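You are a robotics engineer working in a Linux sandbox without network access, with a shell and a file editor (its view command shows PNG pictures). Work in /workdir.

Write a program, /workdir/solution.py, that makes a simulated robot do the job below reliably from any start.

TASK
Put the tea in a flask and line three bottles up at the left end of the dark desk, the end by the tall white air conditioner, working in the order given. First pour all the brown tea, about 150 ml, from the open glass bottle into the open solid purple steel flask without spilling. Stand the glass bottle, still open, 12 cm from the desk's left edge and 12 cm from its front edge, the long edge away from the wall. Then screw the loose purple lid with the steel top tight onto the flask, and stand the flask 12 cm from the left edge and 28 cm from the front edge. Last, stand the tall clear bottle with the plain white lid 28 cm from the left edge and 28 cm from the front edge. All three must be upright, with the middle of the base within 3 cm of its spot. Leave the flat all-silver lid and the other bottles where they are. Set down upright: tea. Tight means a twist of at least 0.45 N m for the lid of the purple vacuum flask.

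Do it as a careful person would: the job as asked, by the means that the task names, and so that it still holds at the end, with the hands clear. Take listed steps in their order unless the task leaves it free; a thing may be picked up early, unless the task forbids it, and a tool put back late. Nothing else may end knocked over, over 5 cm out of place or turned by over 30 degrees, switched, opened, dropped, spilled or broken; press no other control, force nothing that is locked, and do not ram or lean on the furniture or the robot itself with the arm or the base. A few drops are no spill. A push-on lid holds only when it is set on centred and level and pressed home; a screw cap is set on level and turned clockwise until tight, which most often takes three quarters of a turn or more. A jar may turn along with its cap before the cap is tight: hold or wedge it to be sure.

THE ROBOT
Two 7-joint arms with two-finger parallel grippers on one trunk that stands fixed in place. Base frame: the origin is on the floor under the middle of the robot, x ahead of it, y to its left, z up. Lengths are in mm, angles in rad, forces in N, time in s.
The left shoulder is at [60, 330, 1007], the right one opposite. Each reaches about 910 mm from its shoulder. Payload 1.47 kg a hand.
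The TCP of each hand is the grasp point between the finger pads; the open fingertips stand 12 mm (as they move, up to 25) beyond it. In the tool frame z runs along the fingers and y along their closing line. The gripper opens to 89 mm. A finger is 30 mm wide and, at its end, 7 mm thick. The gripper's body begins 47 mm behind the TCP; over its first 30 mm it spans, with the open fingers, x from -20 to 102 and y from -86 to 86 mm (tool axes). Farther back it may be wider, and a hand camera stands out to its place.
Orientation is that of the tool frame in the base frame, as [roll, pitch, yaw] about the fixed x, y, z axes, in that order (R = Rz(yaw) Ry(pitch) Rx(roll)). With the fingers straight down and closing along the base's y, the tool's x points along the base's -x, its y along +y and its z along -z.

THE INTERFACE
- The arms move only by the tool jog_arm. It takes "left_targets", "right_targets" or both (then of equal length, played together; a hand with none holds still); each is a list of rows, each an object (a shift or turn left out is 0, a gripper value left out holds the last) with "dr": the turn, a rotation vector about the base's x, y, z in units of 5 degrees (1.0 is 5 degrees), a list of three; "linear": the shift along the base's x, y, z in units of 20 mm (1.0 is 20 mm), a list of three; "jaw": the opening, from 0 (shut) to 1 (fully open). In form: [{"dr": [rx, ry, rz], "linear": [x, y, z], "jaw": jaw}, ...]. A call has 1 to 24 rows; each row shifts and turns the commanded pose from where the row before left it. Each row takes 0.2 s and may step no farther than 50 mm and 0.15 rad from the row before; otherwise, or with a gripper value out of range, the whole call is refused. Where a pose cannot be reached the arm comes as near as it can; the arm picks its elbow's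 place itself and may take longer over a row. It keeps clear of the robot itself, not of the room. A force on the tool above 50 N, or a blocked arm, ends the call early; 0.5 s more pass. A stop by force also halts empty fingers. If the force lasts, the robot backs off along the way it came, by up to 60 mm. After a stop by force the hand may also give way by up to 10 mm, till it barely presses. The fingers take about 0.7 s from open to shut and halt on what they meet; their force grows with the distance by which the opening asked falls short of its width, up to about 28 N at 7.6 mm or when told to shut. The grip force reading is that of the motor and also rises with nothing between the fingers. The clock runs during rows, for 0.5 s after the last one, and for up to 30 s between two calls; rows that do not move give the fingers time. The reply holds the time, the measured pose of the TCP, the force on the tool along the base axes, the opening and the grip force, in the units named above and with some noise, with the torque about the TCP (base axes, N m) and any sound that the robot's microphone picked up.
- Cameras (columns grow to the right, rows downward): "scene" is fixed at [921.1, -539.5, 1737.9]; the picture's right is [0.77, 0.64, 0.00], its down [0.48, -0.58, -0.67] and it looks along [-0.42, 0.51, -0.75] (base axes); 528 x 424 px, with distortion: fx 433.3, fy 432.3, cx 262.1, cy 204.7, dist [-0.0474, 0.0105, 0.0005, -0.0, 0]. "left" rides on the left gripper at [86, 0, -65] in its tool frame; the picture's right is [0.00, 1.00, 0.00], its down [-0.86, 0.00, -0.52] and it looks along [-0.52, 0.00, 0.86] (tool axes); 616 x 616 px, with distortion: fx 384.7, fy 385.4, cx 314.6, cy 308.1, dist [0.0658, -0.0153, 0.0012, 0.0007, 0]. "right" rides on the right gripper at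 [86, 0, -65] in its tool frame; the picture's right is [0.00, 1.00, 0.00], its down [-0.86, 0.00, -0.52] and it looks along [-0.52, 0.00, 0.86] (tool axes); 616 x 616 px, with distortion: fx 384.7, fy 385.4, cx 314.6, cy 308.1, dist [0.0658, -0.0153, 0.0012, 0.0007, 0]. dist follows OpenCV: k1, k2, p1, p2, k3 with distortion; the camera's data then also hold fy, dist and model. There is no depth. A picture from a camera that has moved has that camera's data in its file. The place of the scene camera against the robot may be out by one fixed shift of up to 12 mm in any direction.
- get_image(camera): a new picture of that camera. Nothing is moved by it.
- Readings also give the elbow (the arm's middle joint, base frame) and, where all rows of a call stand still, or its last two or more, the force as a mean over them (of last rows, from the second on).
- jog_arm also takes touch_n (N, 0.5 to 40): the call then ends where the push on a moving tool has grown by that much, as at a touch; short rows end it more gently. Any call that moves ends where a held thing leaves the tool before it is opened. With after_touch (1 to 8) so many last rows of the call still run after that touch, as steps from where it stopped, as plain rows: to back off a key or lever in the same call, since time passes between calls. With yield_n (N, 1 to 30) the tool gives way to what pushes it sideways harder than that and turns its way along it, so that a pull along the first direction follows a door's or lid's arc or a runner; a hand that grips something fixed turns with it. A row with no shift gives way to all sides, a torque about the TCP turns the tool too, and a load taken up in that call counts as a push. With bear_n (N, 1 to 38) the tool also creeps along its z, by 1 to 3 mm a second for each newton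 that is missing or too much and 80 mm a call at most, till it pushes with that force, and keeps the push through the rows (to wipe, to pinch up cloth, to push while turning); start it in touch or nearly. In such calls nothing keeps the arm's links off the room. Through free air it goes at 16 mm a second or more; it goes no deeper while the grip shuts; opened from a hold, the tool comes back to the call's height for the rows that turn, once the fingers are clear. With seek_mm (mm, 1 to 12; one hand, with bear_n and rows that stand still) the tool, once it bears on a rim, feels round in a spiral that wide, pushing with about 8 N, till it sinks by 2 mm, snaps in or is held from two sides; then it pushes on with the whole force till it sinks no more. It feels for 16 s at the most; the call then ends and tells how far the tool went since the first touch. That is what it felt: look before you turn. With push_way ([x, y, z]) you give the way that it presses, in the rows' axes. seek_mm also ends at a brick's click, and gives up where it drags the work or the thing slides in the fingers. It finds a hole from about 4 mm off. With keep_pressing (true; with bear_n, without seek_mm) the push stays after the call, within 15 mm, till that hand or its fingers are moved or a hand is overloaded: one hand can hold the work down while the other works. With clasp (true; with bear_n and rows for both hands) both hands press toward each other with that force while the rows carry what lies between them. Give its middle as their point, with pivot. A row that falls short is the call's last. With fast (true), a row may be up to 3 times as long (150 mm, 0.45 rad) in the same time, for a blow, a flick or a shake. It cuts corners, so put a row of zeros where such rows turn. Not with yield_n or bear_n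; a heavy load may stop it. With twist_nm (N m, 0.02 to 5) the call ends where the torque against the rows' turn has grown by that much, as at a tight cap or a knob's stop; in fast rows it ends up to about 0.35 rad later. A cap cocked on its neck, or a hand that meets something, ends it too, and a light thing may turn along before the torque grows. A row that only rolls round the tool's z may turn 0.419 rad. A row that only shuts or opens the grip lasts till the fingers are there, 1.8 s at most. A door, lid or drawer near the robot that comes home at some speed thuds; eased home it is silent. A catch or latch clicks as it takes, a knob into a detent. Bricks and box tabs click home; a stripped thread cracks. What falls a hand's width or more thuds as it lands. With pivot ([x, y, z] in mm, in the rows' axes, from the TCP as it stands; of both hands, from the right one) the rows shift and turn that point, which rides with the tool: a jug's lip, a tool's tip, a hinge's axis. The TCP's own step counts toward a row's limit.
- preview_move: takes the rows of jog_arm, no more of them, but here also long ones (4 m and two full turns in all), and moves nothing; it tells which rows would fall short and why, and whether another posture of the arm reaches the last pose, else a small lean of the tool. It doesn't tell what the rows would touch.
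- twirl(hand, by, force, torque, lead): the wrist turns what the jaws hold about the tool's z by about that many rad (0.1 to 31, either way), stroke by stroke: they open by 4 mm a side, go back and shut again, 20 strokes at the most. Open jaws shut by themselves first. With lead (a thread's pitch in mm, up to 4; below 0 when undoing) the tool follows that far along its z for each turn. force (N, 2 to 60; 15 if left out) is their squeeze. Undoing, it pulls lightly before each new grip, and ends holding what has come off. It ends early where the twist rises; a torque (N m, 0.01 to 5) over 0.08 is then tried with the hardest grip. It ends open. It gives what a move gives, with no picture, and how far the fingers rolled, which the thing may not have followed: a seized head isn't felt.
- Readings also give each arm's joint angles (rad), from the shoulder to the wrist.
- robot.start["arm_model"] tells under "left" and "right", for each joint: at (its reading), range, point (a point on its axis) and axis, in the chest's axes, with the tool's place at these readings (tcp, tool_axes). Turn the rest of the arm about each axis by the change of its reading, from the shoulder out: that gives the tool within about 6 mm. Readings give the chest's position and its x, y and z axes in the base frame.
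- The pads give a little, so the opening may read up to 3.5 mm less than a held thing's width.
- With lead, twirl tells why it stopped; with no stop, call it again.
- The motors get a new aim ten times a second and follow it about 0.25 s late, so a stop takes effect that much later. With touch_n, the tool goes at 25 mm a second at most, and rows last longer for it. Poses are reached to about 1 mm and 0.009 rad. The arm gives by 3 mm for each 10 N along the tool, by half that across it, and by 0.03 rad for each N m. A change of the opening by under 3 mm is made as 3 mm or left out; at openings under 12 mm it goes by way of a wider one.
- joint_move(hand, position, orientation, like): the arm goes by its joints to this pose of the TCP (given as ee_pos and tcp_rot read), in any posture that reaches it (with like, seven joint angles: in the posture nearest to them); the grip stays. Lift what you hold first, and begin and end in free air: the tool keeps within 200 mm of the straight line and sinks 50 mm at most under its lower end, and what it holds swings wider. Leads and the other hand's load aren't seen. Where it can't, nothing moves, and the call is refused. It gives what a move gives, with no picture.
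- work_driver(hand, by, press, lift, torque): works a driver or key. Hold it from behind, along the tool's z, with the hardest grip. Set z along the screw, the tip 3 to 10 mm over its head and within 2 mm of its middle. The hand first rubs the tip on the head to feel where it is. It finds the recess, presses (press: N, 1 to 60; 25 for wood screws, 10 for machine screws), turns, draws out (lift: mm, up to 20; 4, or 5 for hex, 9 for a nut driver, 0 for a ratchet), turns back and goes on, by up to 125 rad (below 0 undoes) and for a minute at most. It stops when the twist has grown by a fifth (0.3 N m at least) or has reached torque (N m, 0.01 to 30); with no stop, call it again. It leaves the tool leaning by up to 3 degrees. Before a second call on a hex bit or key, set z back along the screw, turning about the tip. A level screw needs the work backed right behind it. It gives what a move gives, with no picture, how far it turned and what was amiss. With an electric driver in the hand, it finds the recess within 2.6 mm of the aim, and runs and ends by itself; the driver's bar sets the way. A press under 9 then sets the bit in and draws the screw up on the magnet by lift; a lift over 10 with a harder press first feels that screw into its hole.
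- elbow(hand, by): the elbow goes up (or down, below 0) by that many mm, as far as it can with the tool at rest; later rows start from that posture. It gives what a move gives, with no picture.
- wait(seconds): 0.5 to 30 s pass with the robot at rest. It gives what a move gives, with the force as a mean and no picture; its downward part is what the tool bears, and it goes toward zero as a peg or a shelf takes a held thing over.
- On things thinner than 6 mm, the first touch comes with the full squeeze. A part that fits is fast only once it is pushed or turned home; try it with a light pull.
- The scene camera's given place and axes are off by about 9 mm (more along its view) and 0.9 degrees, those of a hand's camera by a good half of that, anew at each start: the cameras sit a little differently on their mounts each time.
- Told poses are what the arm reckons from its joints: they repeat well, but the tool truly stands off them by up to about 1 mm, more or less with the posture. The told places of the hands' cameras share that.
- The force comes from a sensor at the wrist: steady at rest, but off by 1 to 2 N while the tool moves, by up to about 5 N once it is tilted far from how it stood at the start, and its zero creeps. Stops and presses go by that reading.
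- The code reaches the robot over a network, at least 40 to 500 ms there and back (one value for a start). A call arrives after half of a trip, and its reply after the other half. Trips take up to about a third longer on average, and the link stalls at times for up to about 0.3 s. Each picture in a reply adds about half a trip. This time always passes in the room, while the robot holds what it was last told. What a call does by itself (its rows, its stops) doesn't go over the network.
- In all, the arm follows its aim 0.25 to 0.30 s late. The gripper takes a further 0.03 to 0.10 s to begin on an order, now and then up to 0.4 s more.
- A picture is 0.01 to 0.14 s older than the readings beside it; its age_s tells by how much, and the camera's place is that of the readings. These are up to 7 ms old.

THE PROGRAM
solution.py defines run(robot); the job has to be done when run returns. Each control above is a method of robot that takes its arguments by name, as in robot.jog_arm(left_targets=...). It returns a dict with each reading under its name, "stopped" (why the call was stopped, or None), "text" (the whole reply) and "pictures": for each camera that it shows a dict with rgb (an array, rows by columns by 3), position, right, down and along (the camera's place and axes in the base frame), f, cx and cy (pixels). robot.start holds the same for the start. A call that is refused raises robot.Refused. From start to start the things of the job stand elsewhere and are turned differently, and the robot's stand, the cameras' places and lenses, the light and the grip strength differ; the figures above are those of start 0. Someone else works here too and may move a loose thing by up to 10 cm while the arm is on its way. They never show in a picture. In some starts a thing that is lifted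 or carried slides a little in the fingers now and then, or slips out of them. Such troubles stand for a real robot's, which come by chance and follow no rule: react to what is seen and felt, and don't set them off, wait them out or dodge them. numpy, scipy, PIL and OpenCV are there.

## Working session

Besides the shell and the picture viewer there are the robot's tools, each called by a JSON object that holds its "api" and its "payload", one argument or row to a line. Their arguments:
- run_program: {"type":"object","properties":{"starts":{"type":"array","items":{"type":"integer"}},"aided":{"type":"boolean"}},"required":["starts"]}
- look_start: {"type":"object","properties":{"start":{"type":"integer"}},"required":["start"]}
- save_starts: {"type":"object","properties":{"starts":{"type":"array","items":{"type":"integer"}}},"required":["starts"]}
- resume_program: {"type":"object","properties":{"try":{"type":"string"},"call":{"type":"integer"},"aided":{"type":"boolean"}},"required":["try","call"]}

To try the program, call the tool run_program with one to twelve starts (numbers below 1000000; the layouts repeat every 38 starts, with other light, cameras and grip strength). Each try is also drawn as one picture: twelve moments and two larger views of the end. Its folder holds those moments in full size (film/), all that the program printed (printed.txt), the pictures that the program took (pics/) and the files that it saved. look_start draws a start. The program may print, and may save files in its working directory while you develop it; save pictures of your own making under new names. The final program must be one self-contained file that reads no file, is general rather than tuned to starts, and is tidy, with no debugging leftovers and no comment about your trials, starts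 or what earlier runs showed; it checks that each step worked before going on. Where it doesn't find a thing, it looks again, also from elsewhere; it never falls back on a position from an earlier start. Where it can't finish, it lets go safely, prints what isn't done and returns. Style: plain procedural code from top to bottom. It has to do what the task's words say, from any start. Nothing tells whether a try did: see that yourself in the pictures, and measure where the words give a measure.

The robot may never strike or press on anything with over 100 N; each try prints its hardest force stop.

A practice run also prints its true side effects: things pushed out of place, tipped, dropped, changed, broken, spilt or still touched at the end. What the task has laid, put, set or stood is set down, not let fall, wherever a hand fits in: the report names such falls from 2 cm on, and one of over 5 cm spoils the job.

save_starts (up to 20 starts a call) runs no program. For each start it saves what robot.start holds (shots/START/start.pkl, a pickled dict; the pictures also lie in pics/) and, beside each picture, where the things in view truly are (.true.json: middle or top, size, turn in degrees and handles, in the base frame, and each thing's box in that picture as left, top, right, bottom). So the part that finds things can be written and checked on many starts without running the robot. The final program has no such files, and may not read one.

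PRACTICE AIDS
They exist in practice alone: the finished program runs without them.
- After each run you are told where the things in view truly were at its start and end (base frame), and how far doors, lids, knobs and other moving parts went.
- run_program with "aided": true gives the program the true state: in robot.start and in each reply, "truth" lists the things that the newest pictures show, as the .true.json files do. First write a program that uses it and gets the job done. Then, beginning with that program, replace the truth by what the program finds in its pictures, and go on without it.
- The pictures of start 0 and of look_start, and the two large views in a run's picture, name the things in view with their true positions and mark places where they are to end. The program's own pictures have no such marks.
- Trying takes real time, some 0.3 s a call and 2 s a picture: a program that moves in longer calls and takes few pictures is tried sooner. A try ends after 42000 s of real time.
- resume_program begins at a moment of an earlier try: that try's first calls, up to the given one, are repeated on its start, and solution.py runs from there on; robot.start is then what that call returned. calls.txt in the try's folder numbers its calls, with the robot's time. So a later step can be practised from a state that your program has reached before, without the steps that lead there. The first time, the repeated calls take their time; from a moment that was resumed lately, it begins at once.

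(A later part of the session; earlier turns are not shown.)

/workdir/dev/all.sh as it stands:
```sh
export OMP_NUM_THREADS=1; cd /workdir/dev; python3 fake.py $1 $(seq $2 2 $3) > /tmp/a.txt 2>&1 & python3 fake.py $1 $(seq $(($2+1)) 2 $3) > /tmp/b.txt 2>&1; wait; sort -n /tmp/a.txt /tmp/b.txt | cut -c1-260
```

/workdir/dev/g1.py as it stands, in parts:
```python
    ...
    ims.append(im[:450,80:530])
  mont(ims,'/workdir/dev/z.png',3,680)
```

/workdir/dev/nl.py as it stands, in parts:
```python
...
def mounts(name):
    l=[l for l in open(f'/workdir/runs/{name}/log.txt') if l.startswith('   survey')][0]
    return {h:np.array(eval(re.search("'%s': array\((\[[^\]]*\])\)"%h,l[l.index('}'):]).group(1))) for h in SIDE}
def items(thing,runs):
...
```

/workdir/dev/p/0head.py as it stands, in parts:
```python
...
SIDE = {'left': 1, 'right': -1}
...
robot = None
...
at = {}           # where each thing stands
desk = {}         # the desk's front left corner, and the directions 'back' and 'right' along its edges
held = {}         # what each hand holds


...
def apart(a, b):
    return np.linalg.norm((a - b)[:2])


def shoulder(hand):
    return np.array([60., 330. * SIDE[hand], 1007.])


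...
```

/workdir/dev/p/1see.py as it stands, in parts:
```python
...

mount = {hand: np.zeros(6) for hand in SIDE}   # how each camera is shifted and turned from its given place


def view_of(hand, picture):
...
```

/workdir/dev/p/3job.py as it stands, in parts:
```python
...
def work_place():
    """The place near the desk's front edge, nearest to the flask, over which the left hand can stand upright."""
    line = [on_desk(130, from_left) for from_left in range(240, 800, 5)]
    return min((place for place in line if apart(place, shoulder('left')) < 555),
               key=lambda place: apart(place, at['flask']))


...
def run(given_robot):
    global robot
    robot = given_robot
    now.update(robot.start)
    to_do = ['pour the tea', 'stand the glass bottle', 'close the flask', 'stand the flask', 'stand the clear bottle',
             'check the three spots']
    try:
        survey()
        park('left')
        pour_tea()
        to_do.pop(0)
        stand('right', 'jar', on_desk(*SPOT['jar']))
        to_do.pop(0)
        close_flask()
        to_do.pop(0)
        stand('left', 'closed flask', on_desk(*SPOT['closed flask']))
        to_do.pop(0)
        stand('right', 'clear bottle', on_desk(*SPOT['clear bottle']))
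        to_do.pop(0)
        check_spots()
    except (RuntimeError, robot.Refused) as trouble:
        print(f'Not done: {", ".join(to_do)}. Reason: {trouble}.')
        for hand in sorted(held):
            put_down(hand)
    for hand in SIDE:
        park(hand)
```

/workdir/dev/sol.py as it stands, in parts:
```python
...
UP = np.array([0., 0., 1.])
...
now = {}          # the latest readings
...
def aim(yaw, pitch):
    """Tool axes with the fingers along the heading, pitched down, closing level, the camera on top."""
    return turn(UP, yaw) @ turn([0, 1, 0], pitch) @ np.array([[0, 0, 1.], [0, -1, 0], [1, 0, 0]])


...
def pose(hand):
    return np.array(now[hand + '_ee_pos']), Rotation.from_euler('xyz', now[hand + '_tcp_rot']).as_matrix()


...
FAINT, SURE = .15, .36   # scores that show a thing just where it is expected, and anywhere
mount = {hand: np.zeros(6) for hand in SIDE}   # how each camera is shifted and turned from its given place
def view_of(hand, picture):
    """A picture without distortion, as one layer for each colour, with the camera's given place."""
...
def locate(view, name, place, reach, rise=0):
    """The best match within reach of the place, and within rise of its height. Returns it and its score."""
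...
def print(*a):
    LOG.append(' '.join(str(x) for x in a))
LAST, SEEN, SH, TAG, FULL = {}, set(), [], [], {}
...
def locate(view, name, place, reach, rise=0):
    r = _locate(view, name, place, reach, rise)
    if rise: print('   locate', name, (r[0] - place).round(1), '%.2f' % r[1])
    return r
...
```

```bash
cd /workdir; cat dev/st2.py dev/nl.py; ls runs | tail -40; grep -h "jar slid" runs/016*/log.txt | head -90
```

```text
from nl import *
cal=pickle.load(open('cal.pkl','rb'))
I=[]
for d in sorted(glob.glob('/workdir/runs/010_*')):
    name=os.path.basename(d);SH=ds.run(name)
    for s in SH:
        if s['cam']=='right' and s['held'].get('right')=='jar':
            now.update(s['r']);p,R=pose('right');v=view_of('right',s['pic'])
            tilt=np.arccos(np.clip((R@aim(0.,.4).T)[2,2],-1,1))
            T=aim(0.,.4)@R.T
            v.update(position=T@(v['position']-p),axes=T@v['axes'])
            I.append((name,tilt,v,T@(s['true']['jar']-p)-81*UP))
M={'jar':EDGES['jar'],'dark':[('whole',32.2,161.5,'light',(1,0)),('whole',29.7,161.5,'light',(-1,0))],
 'mix':[('whole',32.2,161.5,'light',(1,0)),('whole',29.7,161.5,'yellow',(-1,0))],
 'mix3':[('whole',32.2,161.5,'light',(1,0)),('whole',29.7,161.5,'light',(-1,0)),('whole',29.7,161.5,'yellow',(-1,0))]}
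M['all']=M['jar']+M['dark'];del M['mix']


out={}
for name,tilt,v,t in I:
    mount.update(cal[name]);o=out.setdefault(name,[]);e=[]
    for dl in (-3,-2,-1,0,7,13):
        p,sc=locate(v,'held jar',np.array([8.,0,t[2]+dl-6]),8,rise=8);e.append(np.r_[p-t,sc])
    e=np.array(e);k=np.abs(e[:,2]).argmax();o.append('%s %.2f'%(e[k,:3].round().astype(int),e[k,3]))
for n,o in out.items(): print(n,' | '.join(o))
import sys,ds,numpy as np,time,os,glob,re,pickle
src=''.join(open('/workdir/dev/p/'+f).read() for f in ('0head.py','2plan.py','1see.py'))
exec(src)
np.set_printoptions(precision=2,suppress=True,linewidth=200)
import warnings;warnings.filterwarnings('ignore')
def mounts(name):
    l=[l for l in open(f'/workdir/runs/{name}/log.txt') if l.startswith('   survey')][0]
    return {h:np.array(eval(re.search("'%s': array\((\[[^\]]*\])\)"%h,l[l.index('}'):]).group(1))) for h in SIDE}
def items(thing,runs):
    out=[]
    for name in runs:
        SH=ds.run(name);m=mounts(name);k=0
        for i,s in enumerate(SH):
            if len(s['tag'])>1 and s['tag'][-1]==thing and 'approach' in s['tag'][0]:
                k+=1
                if k<=5: out.append((name,i,k,view_of(s['cam'],s['pic']),m,above(s['true'][thing.replace('closed ','')],0)))
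    return out
def evalu(thing,I,n=12):
    rng=np.random.default_rng(0);res={}
    for name,i,k,v,m,t in I:
        mount.update(m);p,sc=locate(v,thing,t,10)
        null=[]
        for j in range(n):
            q=t+rng.uniform(20,100)*heading(np.array(rng.uniform(0,6.3)));pp,s=locate(v,thing,q,10)
            if apart(pp,t)>10 and apart(pp,q)<12: null.append(s)
        res.setdefault(k,[]).append((sc,apart(p,t),max(null)))
    print('   '.join('%d: min %.2f err %.1f null %.2f'%(k,np.min(r,0)[0],np.max(r,0)[1],np.max(r,0)[2]) for k,r in res.items()))
if __name__=='__main__':
    R=['012_start14','012_start16','012_start20','012_start23']
    I=items('jar',R);base=list(EDGES['jar']);evalu('jar',I)
    for lab,e in (('dark rim',[('near',30,161.5,'light',(-1,0)),('near',32.2,161,'light',(1,-1))]),
                  ('rim near y',[('near',32.2,160.5,'yellow',(1,-1))]),
                  ('sides',[('sides',38.5,(60,125),'red',(1,0))]),
                  ('sides33',[('sides',33,(140,160),'red',(1,0))]),
                  ('sides both',[('sides',38.5,(60,125),'red',(1,0)),('sides',33,(140,160),'red',(1,0))])):
        EDGES['jar']=base+e;print(lab);evalu('jar',I)
    I=items('clear bottle',R[1:]);print('clear');evalu('clear bottle',I)
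010_start2
010_start4
010_start5
010_start6
010_start7
010_start8
011_start11
011_start12
011_start13
011_start14
011_start15
011_start16
011_start17
011_start18
011_start20
011_start21
011_start22
011_start23
012_start14
012_start16
012_start20
012_start23
013_start14
013_start24
013_start25
013_start26
013_start27
013_start28
013_start29
013_start30
014_start24
015_start26
016_start31
016_start32
016_start33
016_start34
016_start35
016_start36
016_start37
016_start7
   jar slid, tea [ 1.6  1.8 -2.9] True true [ 1.3  0.  -0.8]
   jar slid, tea [ 2.   1.8 -3. ] True true [ 1.6 -0.2 -0.1]
   jar slid, tea [ 1.7  0.9 -2.5] False true [ 1.6 -0.1  0.2]
   jar slid, tea [ 1.7  0.6 -2.3] False true [1.6 0.3 0.4]
   jar slid, tea [ 1.9  0.8 -2.5] False true [ 1.3 -0.  -0.2]
   jar slid, tea [ 1.4  0.5 -2.5] False true [ 1.  -0.1  0. ]
   jar slid, tea [ 1.6  0.5 -2.7] False true [ 0.9 -0.3  0. ]
   jar slid, tea [ 1.8  0.5 -2.7] False true [1.2 0.  0.5]
   jar slid, tea [ 1.8  1.2 -2.2] False true [ 1.6 -0.4 -0.1]
   jar slid, tea [ 1.5 -0.7 -1.8] True true [-0.5 -0.1  0.3]
   jar slid, tea [ 1.5 -1.  -1.8] True true [-0.4  0.2 -0.3]
   jar slid, tea [ 1.5 -1.5 -1.6] False true [ 0.4 -0.   0.9]
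   jar slid, tea [ 1.3 -1.1 -1.6] False true [-0.2  0.3  0.6]
   jar slid, tea [ 1.3 -1.3 -1.6] False true [-0.1  0.2  0.8]
   jar slid, tea [ 1.1 -1.5 -1.6] False true [-0.5 -0.4  0.9]
   jar slid, tea [ 1.5 -1.7 -1.6] False true [-0.4  0.6  0.8]
   jar slid, tea [ 1.2 -1.3 -2. ] False true [ 0. -0.  1.]
   jar slid, tea [ 1.2 -1.  -3.1] False true [ 0.3 -0.1 -0.9]
   jar slid, tea [ 0.9  0.7 -2. ] True true [0.5 0.1 0.1]
   jar slid, tea [ 1.4  0.2 -2. ] True true [ 1.5  0.1 -0.1]
   jar slid, tea [ 1.2 -0.3 -2. ] False true [ 0.4 -0.1 -1.1]
   jar slid, tea [ 1.2 -0.1 -1.8] False true [ 0.9 -0.2  0. ]
   jar slid, tea [ 1.2 -0.5 -2. ] False true [ 0.6  0.1 -0.3]
   jar slid, tea [ 1.2 -0.3 -2. ] False true [ 0.5 -0.6 -0.8]
   jar slid, tea [ 1.  -0.6 -2. ] False true [ 1.1 -0.2 -0.7]
   jar slid, tea [ 1.3 -0.8 -2. ] False true [ 0.5 -0.2 -0.1]
   jar slid, tea [ 1.7  0.9 -2.4] False true [ 1.3  0.2 -0.1]
   jar slid, tea [ 2.2 -0.9 -2.9] True true [ 3.8  0.5 -0.1]
   jar slid, tea [ 1.1  0.  -2.7] True true [2.6 1.  0.3]
   jar slid, tea [ 1.8 -1.1 -3.2] False true [ 2.9 -0.8 -1. ]
   jar slid, tea [ 1.6 -0.9 -3.7] False true [ 2.9 -0.6 -1.3]
   jar slid, tea [ 1.9 -1.2 -3.3] False true [ 3.3 -0.3 -1.4]
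   jar slid, tea [ 1.4 -1.  -3.5] False true [ 3.4 -0.8 -1.4]
   jar slid, tea [ 2.1 -1.  -3.5] False true [ 3.2 -0.3 -1.2]
   jar slid, tea [ 1.6 -1.2 -3.5] False true [ 3.5 -0.2 -1.5]
   jar slid, tea [ 1.9 -0.7 -2. ] False true [ 3.  -0.3  0.5]
   jar slid, tea [ 0.5  0.  -1. ] True true [ 1.1  0.2 -0.2]
   jar slid, tea [ 0.8 -1.1 -2.8] True true [ 1.9 -0.6 -1.9]
   jar slid, tea [ 1.  -0.2 -4.6] False true [ 1.4 -0.2 -2.5]
   jar slid, tea [ 1.4 -0.2 -4.6] False true [ 1.8 -0.2 -2.9]
   jar slid, tea [ 1.4 -0.4 -4.8] False true [ 1.4 -0.2 -2.5]
   jar slid, tea [ 1.6 -0.2 -5. ] False true [ 1.3 -0.4 -3.1]
   jar slid, tea [ 1.6  0.1 -5. ] False true [ 1.9  0.5 -3.3]
   jar slid, tea [ 1.6  0.4 -4.8] False true [ 1.6  0.8 -3. ]
   jar slid, tea [ 1.8 -0.3 -3.5] False true [ 1.8 -0.  -2.9]
   jar slid, tea [ 1.6  1.8 -3.3] True true [ 1.6 -0.3 -0.4]
   jar slid, tea [ 1.1  1.8 -3.5] True true [ 1.8 -0.4 -1. ]
   jar slid, tea [ 1.5  0.5 -2.6] False true [ 1.5 -0.3 -0.6]
   jar slid, tea [ 1.7  0.2 -2.8] False true [ 1.6  0.1 -0.4]
   jar slid, tea [ 1.5 -0.3 -2.6] False true [ 2.  -0.2 -0.4]
   jar slid, tea [ 1.5 -0.3 -3. ] False true [ 2.1 -0.5 -0.6]
   jar slid, tea [ 1.6 -0.1 -2.8] False true [ 1.4  0.3 -0. ]
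   jar slid, tea [ 1.6 -0.1 -3.2] False true [ 2.3 -0.5 -0.4]
   jar slid, tea [ 1.6  1.9 -3.2] False true [ 2.   0.7 -0.7]
   jar slid, tea [ 1.   0.7 -2.2] True true [ 1.8  0.2 -0. ]
   jar slid, tea [ 0.8  0.7 -2. ] True true [ 1.3 -0.7  0.3]
   jar slid, tea [ 0.8  0.  -2.4] False true [ 1.3 -0.2 -0.7]
   jar slid, tea [ 0.7 -0.3 -2. ] False true [ 1.8 -0.3 -0.4]
   jar slid, tea [ 1.  -0.6 -2.1] False true [ 1.7 -0.6 -0.8]
   jar slid, tea [ 0.8 -0.8 -2.3] False true [ 1.4 -0.5 -0.9]
   jar slid, tea [ 1.2 -0.6 -2.5] False true [ 1.9 -0.3 -0.6]
   jar slid, tea [ 0.8 -0.6 -2.3] False true [ 1.2 -0.3 -1.1]
   jar slid, tea [ 1.5  0.9 -2.3] False true [ 2.5 -0.2 -0.2]
   jar slid, tea [ 1.5 -1.3 -2.5] True true [ 2.3  0.2 -0.7]
   jar slid, tea [ 1.5 -1.1 -2.7] True true [ 2.4 -0.2 -0.4]
   jar slid, tea [ 3.  -0.9 -4. ] False true [ 2.6  0.6 -0.2]
   jar slid, tea [ 3.  -0.9 -4.2] False true [ 2.9  1.  -0.5]
   jar slid, tea [ 3.  -1.1 -4.2] False true [ 3.6  0.8 -1.1]
   jar slid, tea [ 3.  -1.1 -4.4] False true [ 3.   0.6 -0.3]
   jar slid, tea [ 3.  -0.9 -4.4] False true [ 3.   0.9 -0.6]
   jar slid, tea [ 3.  -0.7 -4.2] False true [ 2.7  1.2 -0.4]
   jar slid, tea [ 3.  -1.4 -4. ] False true [ 3.3 -0.2 -1.5]
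```

```bash
cd /workdir/dev; cat > st3.py <<'E'
from nl import *
I=[]
for d in sorted(glob.glob('/workdir/runs/01[36]_*')):
    name=os.path.basename(d)
    try: SH=ds.run(name);m=mounts(name)
    except Exception as e: print(name,e);continue
    o={6:[],4:[],3:[]}
    mount.update(m)
    for s in SH:
        if s['cam']=='right' and s['held'].get('right')=='jar' and 'inspect' in s['tag'][0]:
            now.update(s['r']);p,R=pose('right');v=view_of('right',s['pic'])
            T=aim(0.,.4)@R.T
            v.update(position=T@(v['position']-p),axes=T@v['axes'])
            t=T@(s['true']['jar']-p)-81*UP
            for w in o:
                e=[]
                for dl in (-3.5,-2,0,7,13):
                    q,sc=locate(v,'held jar',np.array([9.,0,t[2]+dl-w]),8,rise=8);e.append(q[2]-t[2] if sc>FAINT else dl)
                o[w].append(e)
    print(name,' | '.join('%d: %s'%(w,np.abs(np.array(e)+2.3).max(0).round(0)) for w,e in o.items() if e))
E
time python3 st3.py
```

```text
013_start14 6: [ 0.  0.  0.  0. 15.] | 4: [ 0.  0.  0.  0. 15.] | 3: [0. 0. 0. 0. 6.]
013_start24 6: [1. 1. 1. 1. 2.] | 4: [1. 1. 1. 1. 2.] | 3: [1. 1. 1. 1. 2.]
013_start25 6: [0. 0. 0. 0. 0.] | 4: [ 0.  0.  0.  0. 15.] | 3: [ 0.  0.  0.  0. 15.]
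013_start26 6: [2. 2. 2. 2. 2.] | 4: [2. 2. 2. 2. 2.] | 3: [ 2.  2.  2.  2. 15.]
013_start27 6: [2. 2. 2. 2. 2.] | 4: [3. 2. 2. 2. 2.] | 3: [4. 2. 2. 2. 2.]
013_start28 6: [0. 1. 1. 0. 1.] | 4: [0. 1. 1. 0. 6.] | 3: [1. 0. 0. 1. 6.]
013_start29 6: [1. 1. 1. 1. 8.] | 4: [1. 1. 1. 1. 8.] | 3: [1. 1. 1. 1. 6.]
013_start30 6: [0. 1. 1. 0. 0.] | 4: [0. 1. 1. 0. 1.] | 3: [1. 0. 0. 1. 4.]
016_start31 6: [1. 1. 1. 1. 1.] | 4: [1. 1. 1. 1. 1.] | 3: [ 1.  1.  1.  1. 15.]
016_start32 6: [1. 1. 1. 1. 1.] | 4: [1. 1. 1. 1. 2.] | 3: [1. 1. 1. 1. 2.]
016_start33 6: [1. 1. 1. 1. 1.] | 4: [1. 1. 1. 1. 4.] | 3: [1. 1. 1. 1. 6.]
016_start34 6: [1. 1. 1. 1. 1.] | 4: [ 1.  1.  1.  1. 15.] | 3: [ 1.  1.  1.  1. 15.]
016_start35 6: [2. 2. 2. 2. 2.] | 4: [2. 2. 2. 2. 2.] | 3: [2. 2. 2. 2. 2.]
016_start36 6: [1. 1. 1. 1. 7.] | 4: [1. 1. 1. 1. 9.] | 3: [1. 1. 1. 1. 9.]
016_start37 6: [12.  1.  1.  6.  6.] | 4: [12.  1.  1.  6.  6.] | 3: [1. 6. 6. 1. 6.]
016_start7 6: [ 2.  2.  2.  2. 15.] | 4: [ 2.  2.  2.  2. 15.] | 3: [ 2.  2.  2.  2. 15.]/workdir/dev/nl.py:8: SyntaxWarning: invalid escape sequence '\('
  return {h:np.array(eval(re.search("'%s': array\((\[[^\]]*\])\)"%h,l[l.index('}'):]).group(1))) for h in SIDE}

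real	1m32.331s
user	1m31.398s
sys	0m0.672s
```

```bash
cd /workdir/dev; cat sub.py; python3 - <<'E'
import sys; sys.path.insert(0,'.')
from sub import sub
import os
os.chdir('/workdir/dev/p')
s=open('3job.py').read()
old='''    return min((place for place in line if apart(place, shoulder('left')) < 555),
               key=lambda place: apart(place, at['flask']))
'''
new='''    return min(line, key=lambda place: (max(apart(place, shoulder('left')), 555), apart(place, at['flask'])))
'''
assert s.count(old)==1; s=s.replace(old,new)
old='''    robot = given_robot
    now.update(robot.start)
'''
new='''    robot = given_robot
    for state in (at, desk, held):
        state.clear()
    mount.update(left=np.zeros(6), right=np.zeros(6))
    now.update(robot.start)
'''
assert s.count(old)==1; s=s.replace(old,new)
open('3job.py','w').write(s)
s=open('1see.py').read()
old="mount = {hand: np.zeros(6) for hand in SIDE}   # how each camera is shifted and turned from its given place\n\n"
assert s.count(old)==1; s=s.replace("\n"+old,"\n")
open('1see.py','w').write(s)
s=open('0head.py').read()
old="held = {}         # what each hand holds\n"
s=s.replace(old,old+"mount = {}        # how each hand's camera is shifted and turned from its given place\n")
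open('0head.py','w').write(s)
E
sed -n 20,32p p/1see.py; bash mk.sh dev; timeout 550 bash all.sh n 0 1; bash mk.sh final; cd ..; wc solution.py; awk 'length>120' solution.py; python3 -m pyflakes solution.py 2>&1 | head; grep -n "print\|open(" solution.py; tail -c 300 solution.py | cat -A | tail -6
```

```text
def sub(f,pairs):
    s=open(f).read()
    for a,b in pairs:
        assert s.count(a)==1,a
        s=s.replace(a,b)
    open(f,'w').write(s)
                     ('near', 40.5, 178, 'light', (-1, 1)), ('sides', 38, (5, 50), 'light', (-1, 0)),
                     ('near', 38, 2, 'light', (-1, 1))],
    'green bottle': [('far', 31, 216, 'green', (-1, 0)), ('sides', 31.5, (185, 213), 'green', (-1, 0)),
                     ('near', 31.5, 180, 'green', (-1, 1))]}
EITHER = {'lid': ('lid', 'upturned lid'), 'held jar': ('jar', 'dark rim')}   # things that can look two ways
FAINT, SURE = .15, .36   # scores that show a thing just where it is expected, and anywhere


def view_of(hand, picture):
    """A picture without distortion, as one layer for each colour, with the camera's given place."""
    lens = np.array([[picture['f'], 0, picture['cx']], [0, picture['fy'], picture['cy']], [0, 0, 1]])
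    image = np.log(cv2.GaussianBlur(np.float32(picture['rgb']), (0, 0), .8) + 15)
    maps = cv2.initUndistortRectifyMap(lens, np.array(picture['dist'], float), None, lens, image.shape[1::-1],
0 ok 33s fails 0 [] {}
1 ok 34s fails 0 [] {}
  949  5605 42949 solution.py
python3.13: No module named pyflakes
945:        print(f'Not done: {", ".join(to_do)}. Reason: {trouble}.')
    except (RuntimeError, robot.Refused) as trouble:$
        print(f'Not done: {", ".join(to_do)}. Reason: {trouble}.')$
        for hand in sorted(held):$
            put_down(hand)$
    for hand in SIDE:$
        park(hand)$
```

```bash
cd /workdir; python3 - <<'E'
import ast,collections
t=ast.parse(open('solution.py').read())
loads=collections.Counter(n.id for n in ast.walk(t) if isinstance(n,ast.Name) and isinstance(n.ctx,ast.Load))
for n in t.body:
    names=[n.name] if isinstance(n,ast.FunctionDef) else [x.id for tg in getattr(n,'targets',[]) for x in ast.walk(tg) if isinstance(x,ast.Name)]
    for k in names:
        if not loads[k]: print('unused',k)
for f in [n for n in t.body if isinstance(n,ast.FunctionDef)]:
    st={n.id for n in ast.walk(f) if isinstance(n,ast.Name) and isinstance(n.ctx,ast.Store)}|{a.arg for a in f.args.args}
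    ld={n.id for n in ast.walk(f) if isinstance(n,ast.Name) and isinstance(n.ctx,ast.Load)}
    if st-ld-{'_'}: print(f.name,st-ld)
E
cp solution.py dev/final_v1.py; df -h /workdir | tail -1
```

```text
unused run
/dev/vda        252G  4.0G   78G   5% /
```

{"api": "run_program", "payload": {
  "starts": [100,101,102,103,104,105],
  "aided": false
}}

```text
start 100: the program ran to its end; ended at 533 s after 210 calls; force stops 0; side effects: none; picture: runs/017_start100/film.png
truly, at the start (base frame, mm): yellow glass tea bottle middle [533.0, -295.0, 956.0], turned -100.0 degrees; purple vacuum flask middle [512.0, -75.0, 977.0], turned -92.0 degrees; desk top [646.0, -350.0, 875.0], turned -90.0 degrees; clear bottle with the white lid middle [700.0, -100.0, 976.0], turned -90.0 degrees; lid of the purple vacuum flask middle [370.0, -130.0, 893.0], turned -90.0 degrees
truly, at the end (base frame, mm): yellow glass tea bottle middle [415.0, 228.0, 956.0], turned -45.0 degrees; purple vacuum flask middle [572.0, 227.0, 977.0], turned -51.0 degrees; desk top [646.0, -350.0, 875.0], turned -90.0 degrees; clear bottle with the white lid middle [574.0, 66.0, 976.0], turned -68.0 degrees; lid of the green water bottle middle [590.0, -439.0, 1077.0], turned -82.0 degrees; lid of the lamb bottle middle [461.0, -801.0, 994.0], turned -156.0 degrees; wrist strap of the lilac bottle middle [618.0, -640.0, 1013.0]; lid of the yellow glass tea bottle middle [400.0, -450.0, 886.0], turned -90.0 degrees; green water bottle middle [589.0, -434.0, 981.0], turned -82.0 degrees; lid of the purple vacuum flask middle [572.0, 227.0, 1077.0], turned -57.0 degrees; strap of the lamb bottle middle [411.0, -823.0, 982.0]
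truly, parts that move: catch button of the pink jug slides from 0 (shut) to 3 (open) mm: -0 at the start, -0 to -0 on the way, -0 at the end; stiff carrying ring of the black bottle turns from -14 (shut) to 90 (open) degrees: -14.5 at the start, -14.5 to -14.5 on the way, -14.5 at the end; stiff handle of the pink jug turns from -30 (shut) to 90 (open) degrees: -30.9 at the start, -30.9 to -30.9 on the way, -30.9 at the end; flip cover of the pink jug turns from 0 (shut) to 125 (open) degrees: 0.2 at the start, 0.2 to 0.2 on the way, 0.2 at the end

start 101: the program ran to its end; ended at 477 s after 209 calls; force stops 0; side effects: none; picture: runs/017_start101/film.png
truly, at the start (base frame, mm): yellow glass tea bottle middle [654.0, -319.0, 956.0], turned 167.0 degrees; purple vacuum flask middle [583.0, -129.0, 977.0], turned 4.0 degrees; desk top [746.0, -350.0, 875.0], turned -90.0 degrees; clear bottle with the white lid middle [800.0, -100.0, 976.0], turned -90.0 degrees; lid of the purple vacuum flask middle [470.0, -130.0, 893.0], turned -90.0 degrees
truly, at the end (base frame, mm): yellow glass tea bottle middle [514.0, 232.0, 956.0], turned -150.0 degrees; purple vacuum flask middle [673.0, 230.0, 977.0], turned 58.0 degrees; desk top [746.0, -350.0, 875.0], turned -90.0 degrees; clear bottle with the white lid middle [671.0, 70.0, 976.0], turned -73.0 degrees; lid of the green water bottle middle [690.0, -439.0, 1077.0], turned -82.0 degrees
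truly, parts that move: catch button of the pink jug slides from 0 (shut) to 3 (open) mm: -0 at the start, -0 to -0 on the way, -0 at the end; stiff handle of the pink jug turns from -30 (shut) to 90 (open) degrees: -30.9 at the start, -30.9 to -30.9 on the way, -30.9 at the end; stiff carrying ring of the black bottle turns from -14 (shut) to 90 (open) degrees: -14.5 at the start, -14.5 to -14.5 on the way, -14.5 at the end; flip cover of the pink jug turns from 0 (shut) to 125 (open) degrees: 0.2 at the start, 0.2 to 0.2 on the way, 0.2 at the end

start 102: the program ran to its end; ended at 482 s after 209 calls; force stops 0; side effects: none; picture: runs/017_start102/film.png
truly, at the start (base frame, mm): yellow glass tea bottle middle [603.0, -354.0, 956.0], turned -85.0 degrees; purple vacuum flask middle [566.0, -121.0, 977.0], turned 114.0 degrees; desk top [696.0, -400.0, 875.0], turned -90.0 degrees; clear bottle with the white lid middle [750.0, -150.0, 976.0], turned -90.0 degrees; lid of the purple vacuum flask middle [420.0, -180.0, 893.0], turned -90.0 degrees
truly, at the end (base frame, mm): yellow glass tea bottle middle [464.0, 182.0, 956.0], turned -33.0 degrees; purple vacuum flask middle [622.0, 181.0, 977.0], turned 158.0 degrees; desk top [696.0, -400.0, 875.0], turned -90.0 degrees; clear bottle with the white lid middle [623.0, 20.0, 976.0], turned -71.0 degrees; lid of the green water bottle middle [640.0, -489.0, 1077.0], turned -82.0 degrees; wrist strap of the green bottle middle [645.0, -525.0, 1013.0]; lid of the yellow glass tea bottle middle [450.0, -500.0, 886.0], turned -90.0 degrees
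truly, parts that move: catch button of the pink jug slides from 0 (shut) to 3 (open) mm: -0 at the start, -0 to -0 on the way, -0 at the end; stiff carrying ring of the black bottle turns from -14 (shut) to 90 (open) degrees: -14.5 at the start, -14.5 to -14.5 on the way, -14.5 at the end; stiff handle of the pink jug turns from -30 (shut) to 90 (open) degrees: -30.9 at the start, -30.9 to -30.9 on the way, -30.9 at the end; flip cover of the pink jug turns from 0 (shut) to 125 (open) degrees: 0.2 at the start, 0.2 to 0.2 on the way, 0.2 at the end

start 103: the program ran to its end; ended at 479 s after 209 calls; force stops 0; side effects: none; picture: runs/017_start103/film.png
truly, at the start (base frame, mm): yellow glass tea bottle middle [552.0, -358.0, 956.0], turned -111.0 degrees; purple vacuum flask middle [504.0, -179.0, 977.0], turned -45.0 degrees; desk top [646.0, -400.0, 875.0], turned -90.0 degrees; clear bottle with the white lid middle [700.0, -150.0, 976.0], turned -90.0 degrees; lid of the purple vacuum flask middle [370.0, -180.0, 893.0], turned -90.0 degrees
truly, at the end (base frame, mm): yellow glass tea bottle middle [413.0, 180.0, 956.0], turned -74.0 degrees; purple vacuum flask middle [573.0, 177.0, 977.0], turned -4.0 degrees; desk top [646.0, -400.0, 875.0], turned -90.0 degrees; clear bottle with the white lid middle [572.0, 19.0, 976.0], turned -66.0 degrees; lid of the green water bottle middle [590.0, -489.0, 1077.0], turned -82.0 degrees; yellow straw cap middle [465.0, -849.0, 1099.0], turned -156.0 degrees; lid of the lilac water bottle middle [654.0, -683.0, 1077.0], turned -168.0 degrees; lid of the yellow glass tea bottle middle [400.0, -500.0, 886.0], turned -90.0 degrees; green water bottle middle [589.0, -484.0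, 981.0], turned -82.0 degrees; lid of the lamb bottle middle [461.0, -851.0, 994.0], turned -156.0 degrees; wrist strap of the lilac bottle middle [618.0, -690.0, 1013.0]
truly, parts that move: catch button of the pink jug slides from 0 (shut) to 3 (open) mm: -0 at the start, -0 to -0 on the way, -0 at the end; stiff carrying ring of the black bottle turns from -14 (shut) to 90 (open) degrees: -14.5 at the start, -14.5 to -14.5 on the way, -14.5 at the end; stiff handle of the pink jug turns from -30 (shut) to 90 (open) degrees: -30.9 at the start, -30.9 to -30.9 on the way, -30.9 at the end; flip cover of the pink jug turns from 0 (shut) to 125 (open) degrees: 0.2 at the start, 0.2 to 0.2 on the way, 0.2 at the end

start 104: the program ran to its end; ended at 518 s after 209 calls; force stops 0; side effects: none; picture: runs/017_start104/film.png
truly, at the start (base frame, mm): yellow glass tea bottle middle [626.0, -212.0, 956.0], turned 93.0 degrees; purple vacuum flask middle [600.0, -90.0, 977.0], turned -90.0 degrees; desk top [746.0, -350.0, 875.0], turned -90.0 degrees; clear bottle with the white lid middle [800.0, -100.0, 976.0], turned -90.0 degrees; lid of the purple vacuum flask middle [470.0, -130.0, 893.0], turned -90.0 degrees
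truly, at the end (base frame, mm): yellow glass tea bottle middle [515.0, 231.0, 956.0], turned 97.0 degrees; purple vacuum flask middle [674.0, 230.0, 977.0], turned -39.0 degrees; desk top [746.0, -350.0, 875.0], turned -90.0 degrees; clear bottle with the white lid middle [676.0, 69.0, 976.0], turned -79.0 degrees
truly, parts that move: catch button of the pink jug slides from 0 (shut) to 3 (open) mm: -0 at the start, -0 to -0 on the way, -0 at the end; stiff handle of the pink jug turns from -30 (shut) to 90 (open) degrees: -30.9 at the start, -30.9 to -30.9 on the way, -30.9 at the end; flip cover of the pink jug turns from 0 (shut) to 125 (open) degrees: 0.2 at the start, 0.2 to 0.2 on the way, 0.2 at the end; stiff carrying ring of the black bottle turns from -14 (shut) to 90 (open) degrees: -14.5 at the start, -14.5 to -14.5 on the way, -14.5 at the end

start 105: the program ran to its end; ended at 485 s after 209 calls; force stops 0; side effects: none; picture: runs/017_start105/film.png
truly, at the start (base frame, mm): yellow glass tea bottle middle [660.0, -264.0, 956.0], turned 2.0 degrees; purple vacuum flask middle [585.0, -118.0, 977.0], turned -84.0 degrees; desk top [746.0, -350.0, 875.0], turned -90.0 degrees; clear bottle with the white lid middle [800.0, -100.0, 976.0], turned -90.0 degrees
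truly, at the end (base frame, mm): yellow glass tea bottle middle [515.0, 228.0, 956.0], turned 13.0 degrees; purple vacuum flask middle [677.0, 227.0, 977.0], turned -25.0 degrees; desk top [746.0, -350.0, 875.0], turned -90.0 degrees; clear bottle with the white lid middle [674.0, 67.0, 976.0], turned -74.0 degrees
truly, parts that move: catch button of the pink jug slides from 0 (shut) to 3 (open) mm: -0 at the start, -0 to -0 on the way, -0 at the end; stiff handle of the pink jug turns from -30 (shut) to 90 (open) degrees: -30.9 at the start, -30.9 to -30.9 on the way, -30.9 at the end; stiff carrying ring of the black bottle turns from -14 (shut) to 90 (open) degrees: -14.5 at the start, -14.5 to -14.5 on the way, -14.5 at the end; flip cover of the pink jug turns from 0 (shut) to 125 (open) degrees: 0.2 at the start, 0.2 to 0.2 on the way, 0.2 at the end
```

```bash
cd /workdir; cmp solution.py dev/final_v1.py && echo same; ls runs/017_start100; for d in runs/017_*; do echo "$d printed: [$(cat $d/printed.txt)]"; grep -i twirl $d/calls.txt | cut -c1-260; done; ls runs/017_start100/film; ls runs/017_start100/pics | wc -l
```

```text
same
calls.txt
film
film.png
pics
printed.txt
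solution.py
runs/017_start100 printed: []
138 320.4 s twirl
139 348.9 s twirl
140 371.1 s twirl
runs/017_start101 printed: []
138 287.3 s twirl
139 316.4 s twirl
140 329.1 s twirl
runs/017_start102 printed: []
138 293.9 s twirl
139 324.7 s twirl
140 337.6 s twirl
runs/017_start103 printed: []
138 289.2 s twirl
139 309.5 s twirl
140 332.1 s twirl
runs/017_start104 printed: []
138 315.2 s twirl
139 346.0 s twirl
140 359.0 s twirl
runs/017_start105 printed: []
138 295.5 s twirl
139 324.5 s twirl
140 337.4 s twirl
00_0s.png
01_21s.png
02_51s.png
03_99s.png
04_120s.png
05_159s.png
06_194s.png
07_251s.png
08_298s.png
09_371s.png
10_463s.png
11_533s.png
126
```

View /workdir/runs/017_start100/film.png

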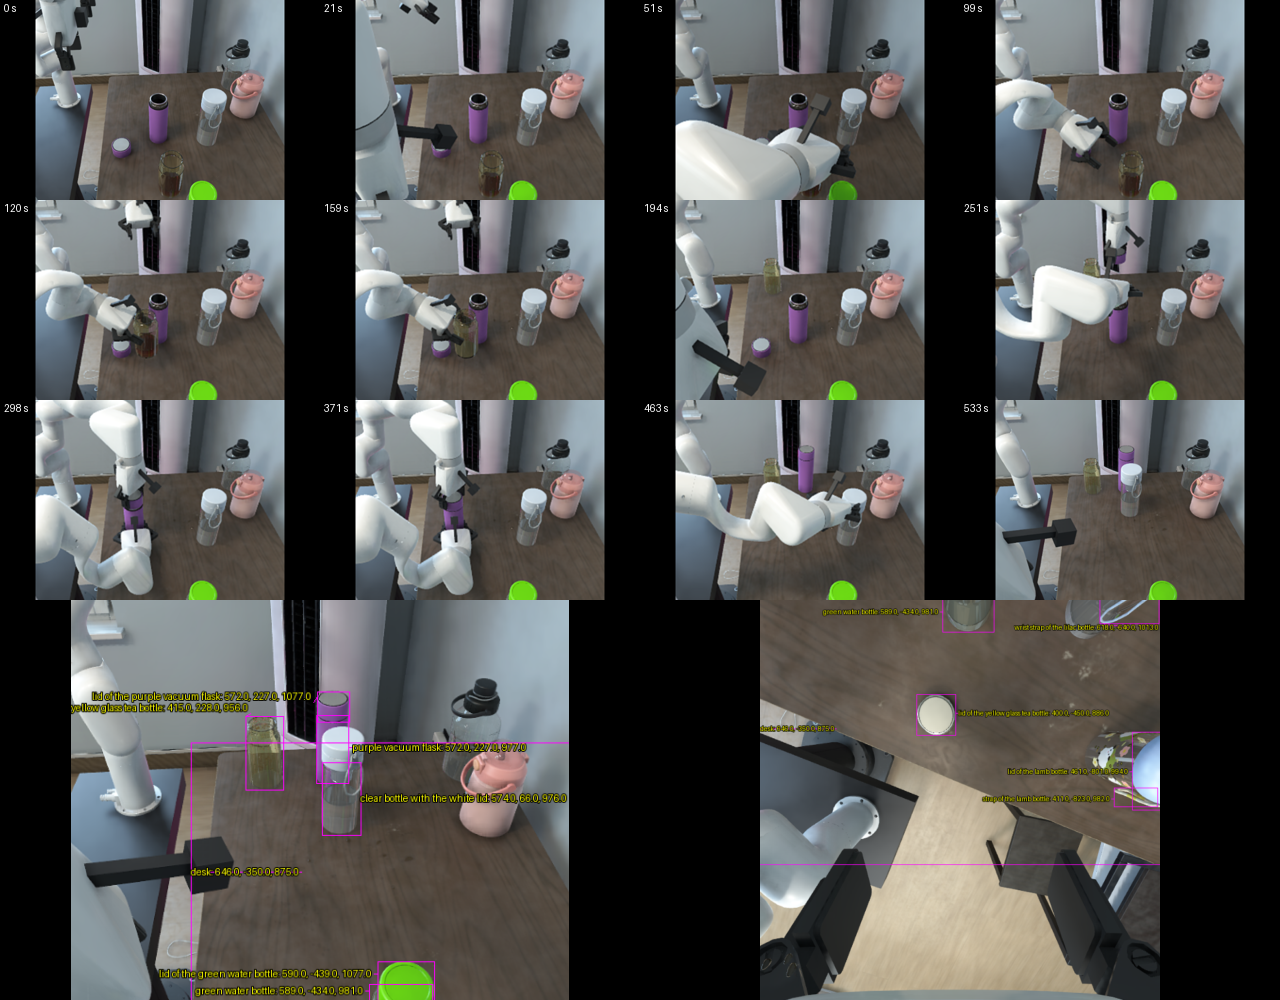

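```bash
cd /workdir; cat > dev/ends.py <<'E'
import sys,glob,cv2,numpy as np,os
rows=[]
for d in sorted(sum([glob.glob('/workdir/runs/%s'%a) for a in sys.argv[1:]],[])):
    P=sorted(glob.glob(d+'/pics/*.png'));F=sorted(glob.glob(d+'/film/*.png'))
    ims=[cv2.resize(cv2.imread(p),(300,300),interpolation=cv2.INTER_AREA) for p in P[-3:-1]]
    f=cv2.imread(F[-1]);ims.append(cv2.resize(f,(int(300*f.shape[1]/f.shape[0]),300),interpolation=cv2.INTER_AREA)[:,:370])
    r=np.hstack(ims);cv2.putText(r,os.path.basename(d),(4,18),0,.6,(0,255,255),2);rows.append(r)
if len(rows)%2: rows.append(0*rows[0])
h=len(rows)//2
cv2.imwrite('/workdir/dev/z.png',np.hstack([np.vstack(rows[:h]),np.vstack(rows[h:])]))
E
python3 dev/ends.py '017_*'
```

```text
(no output)
```

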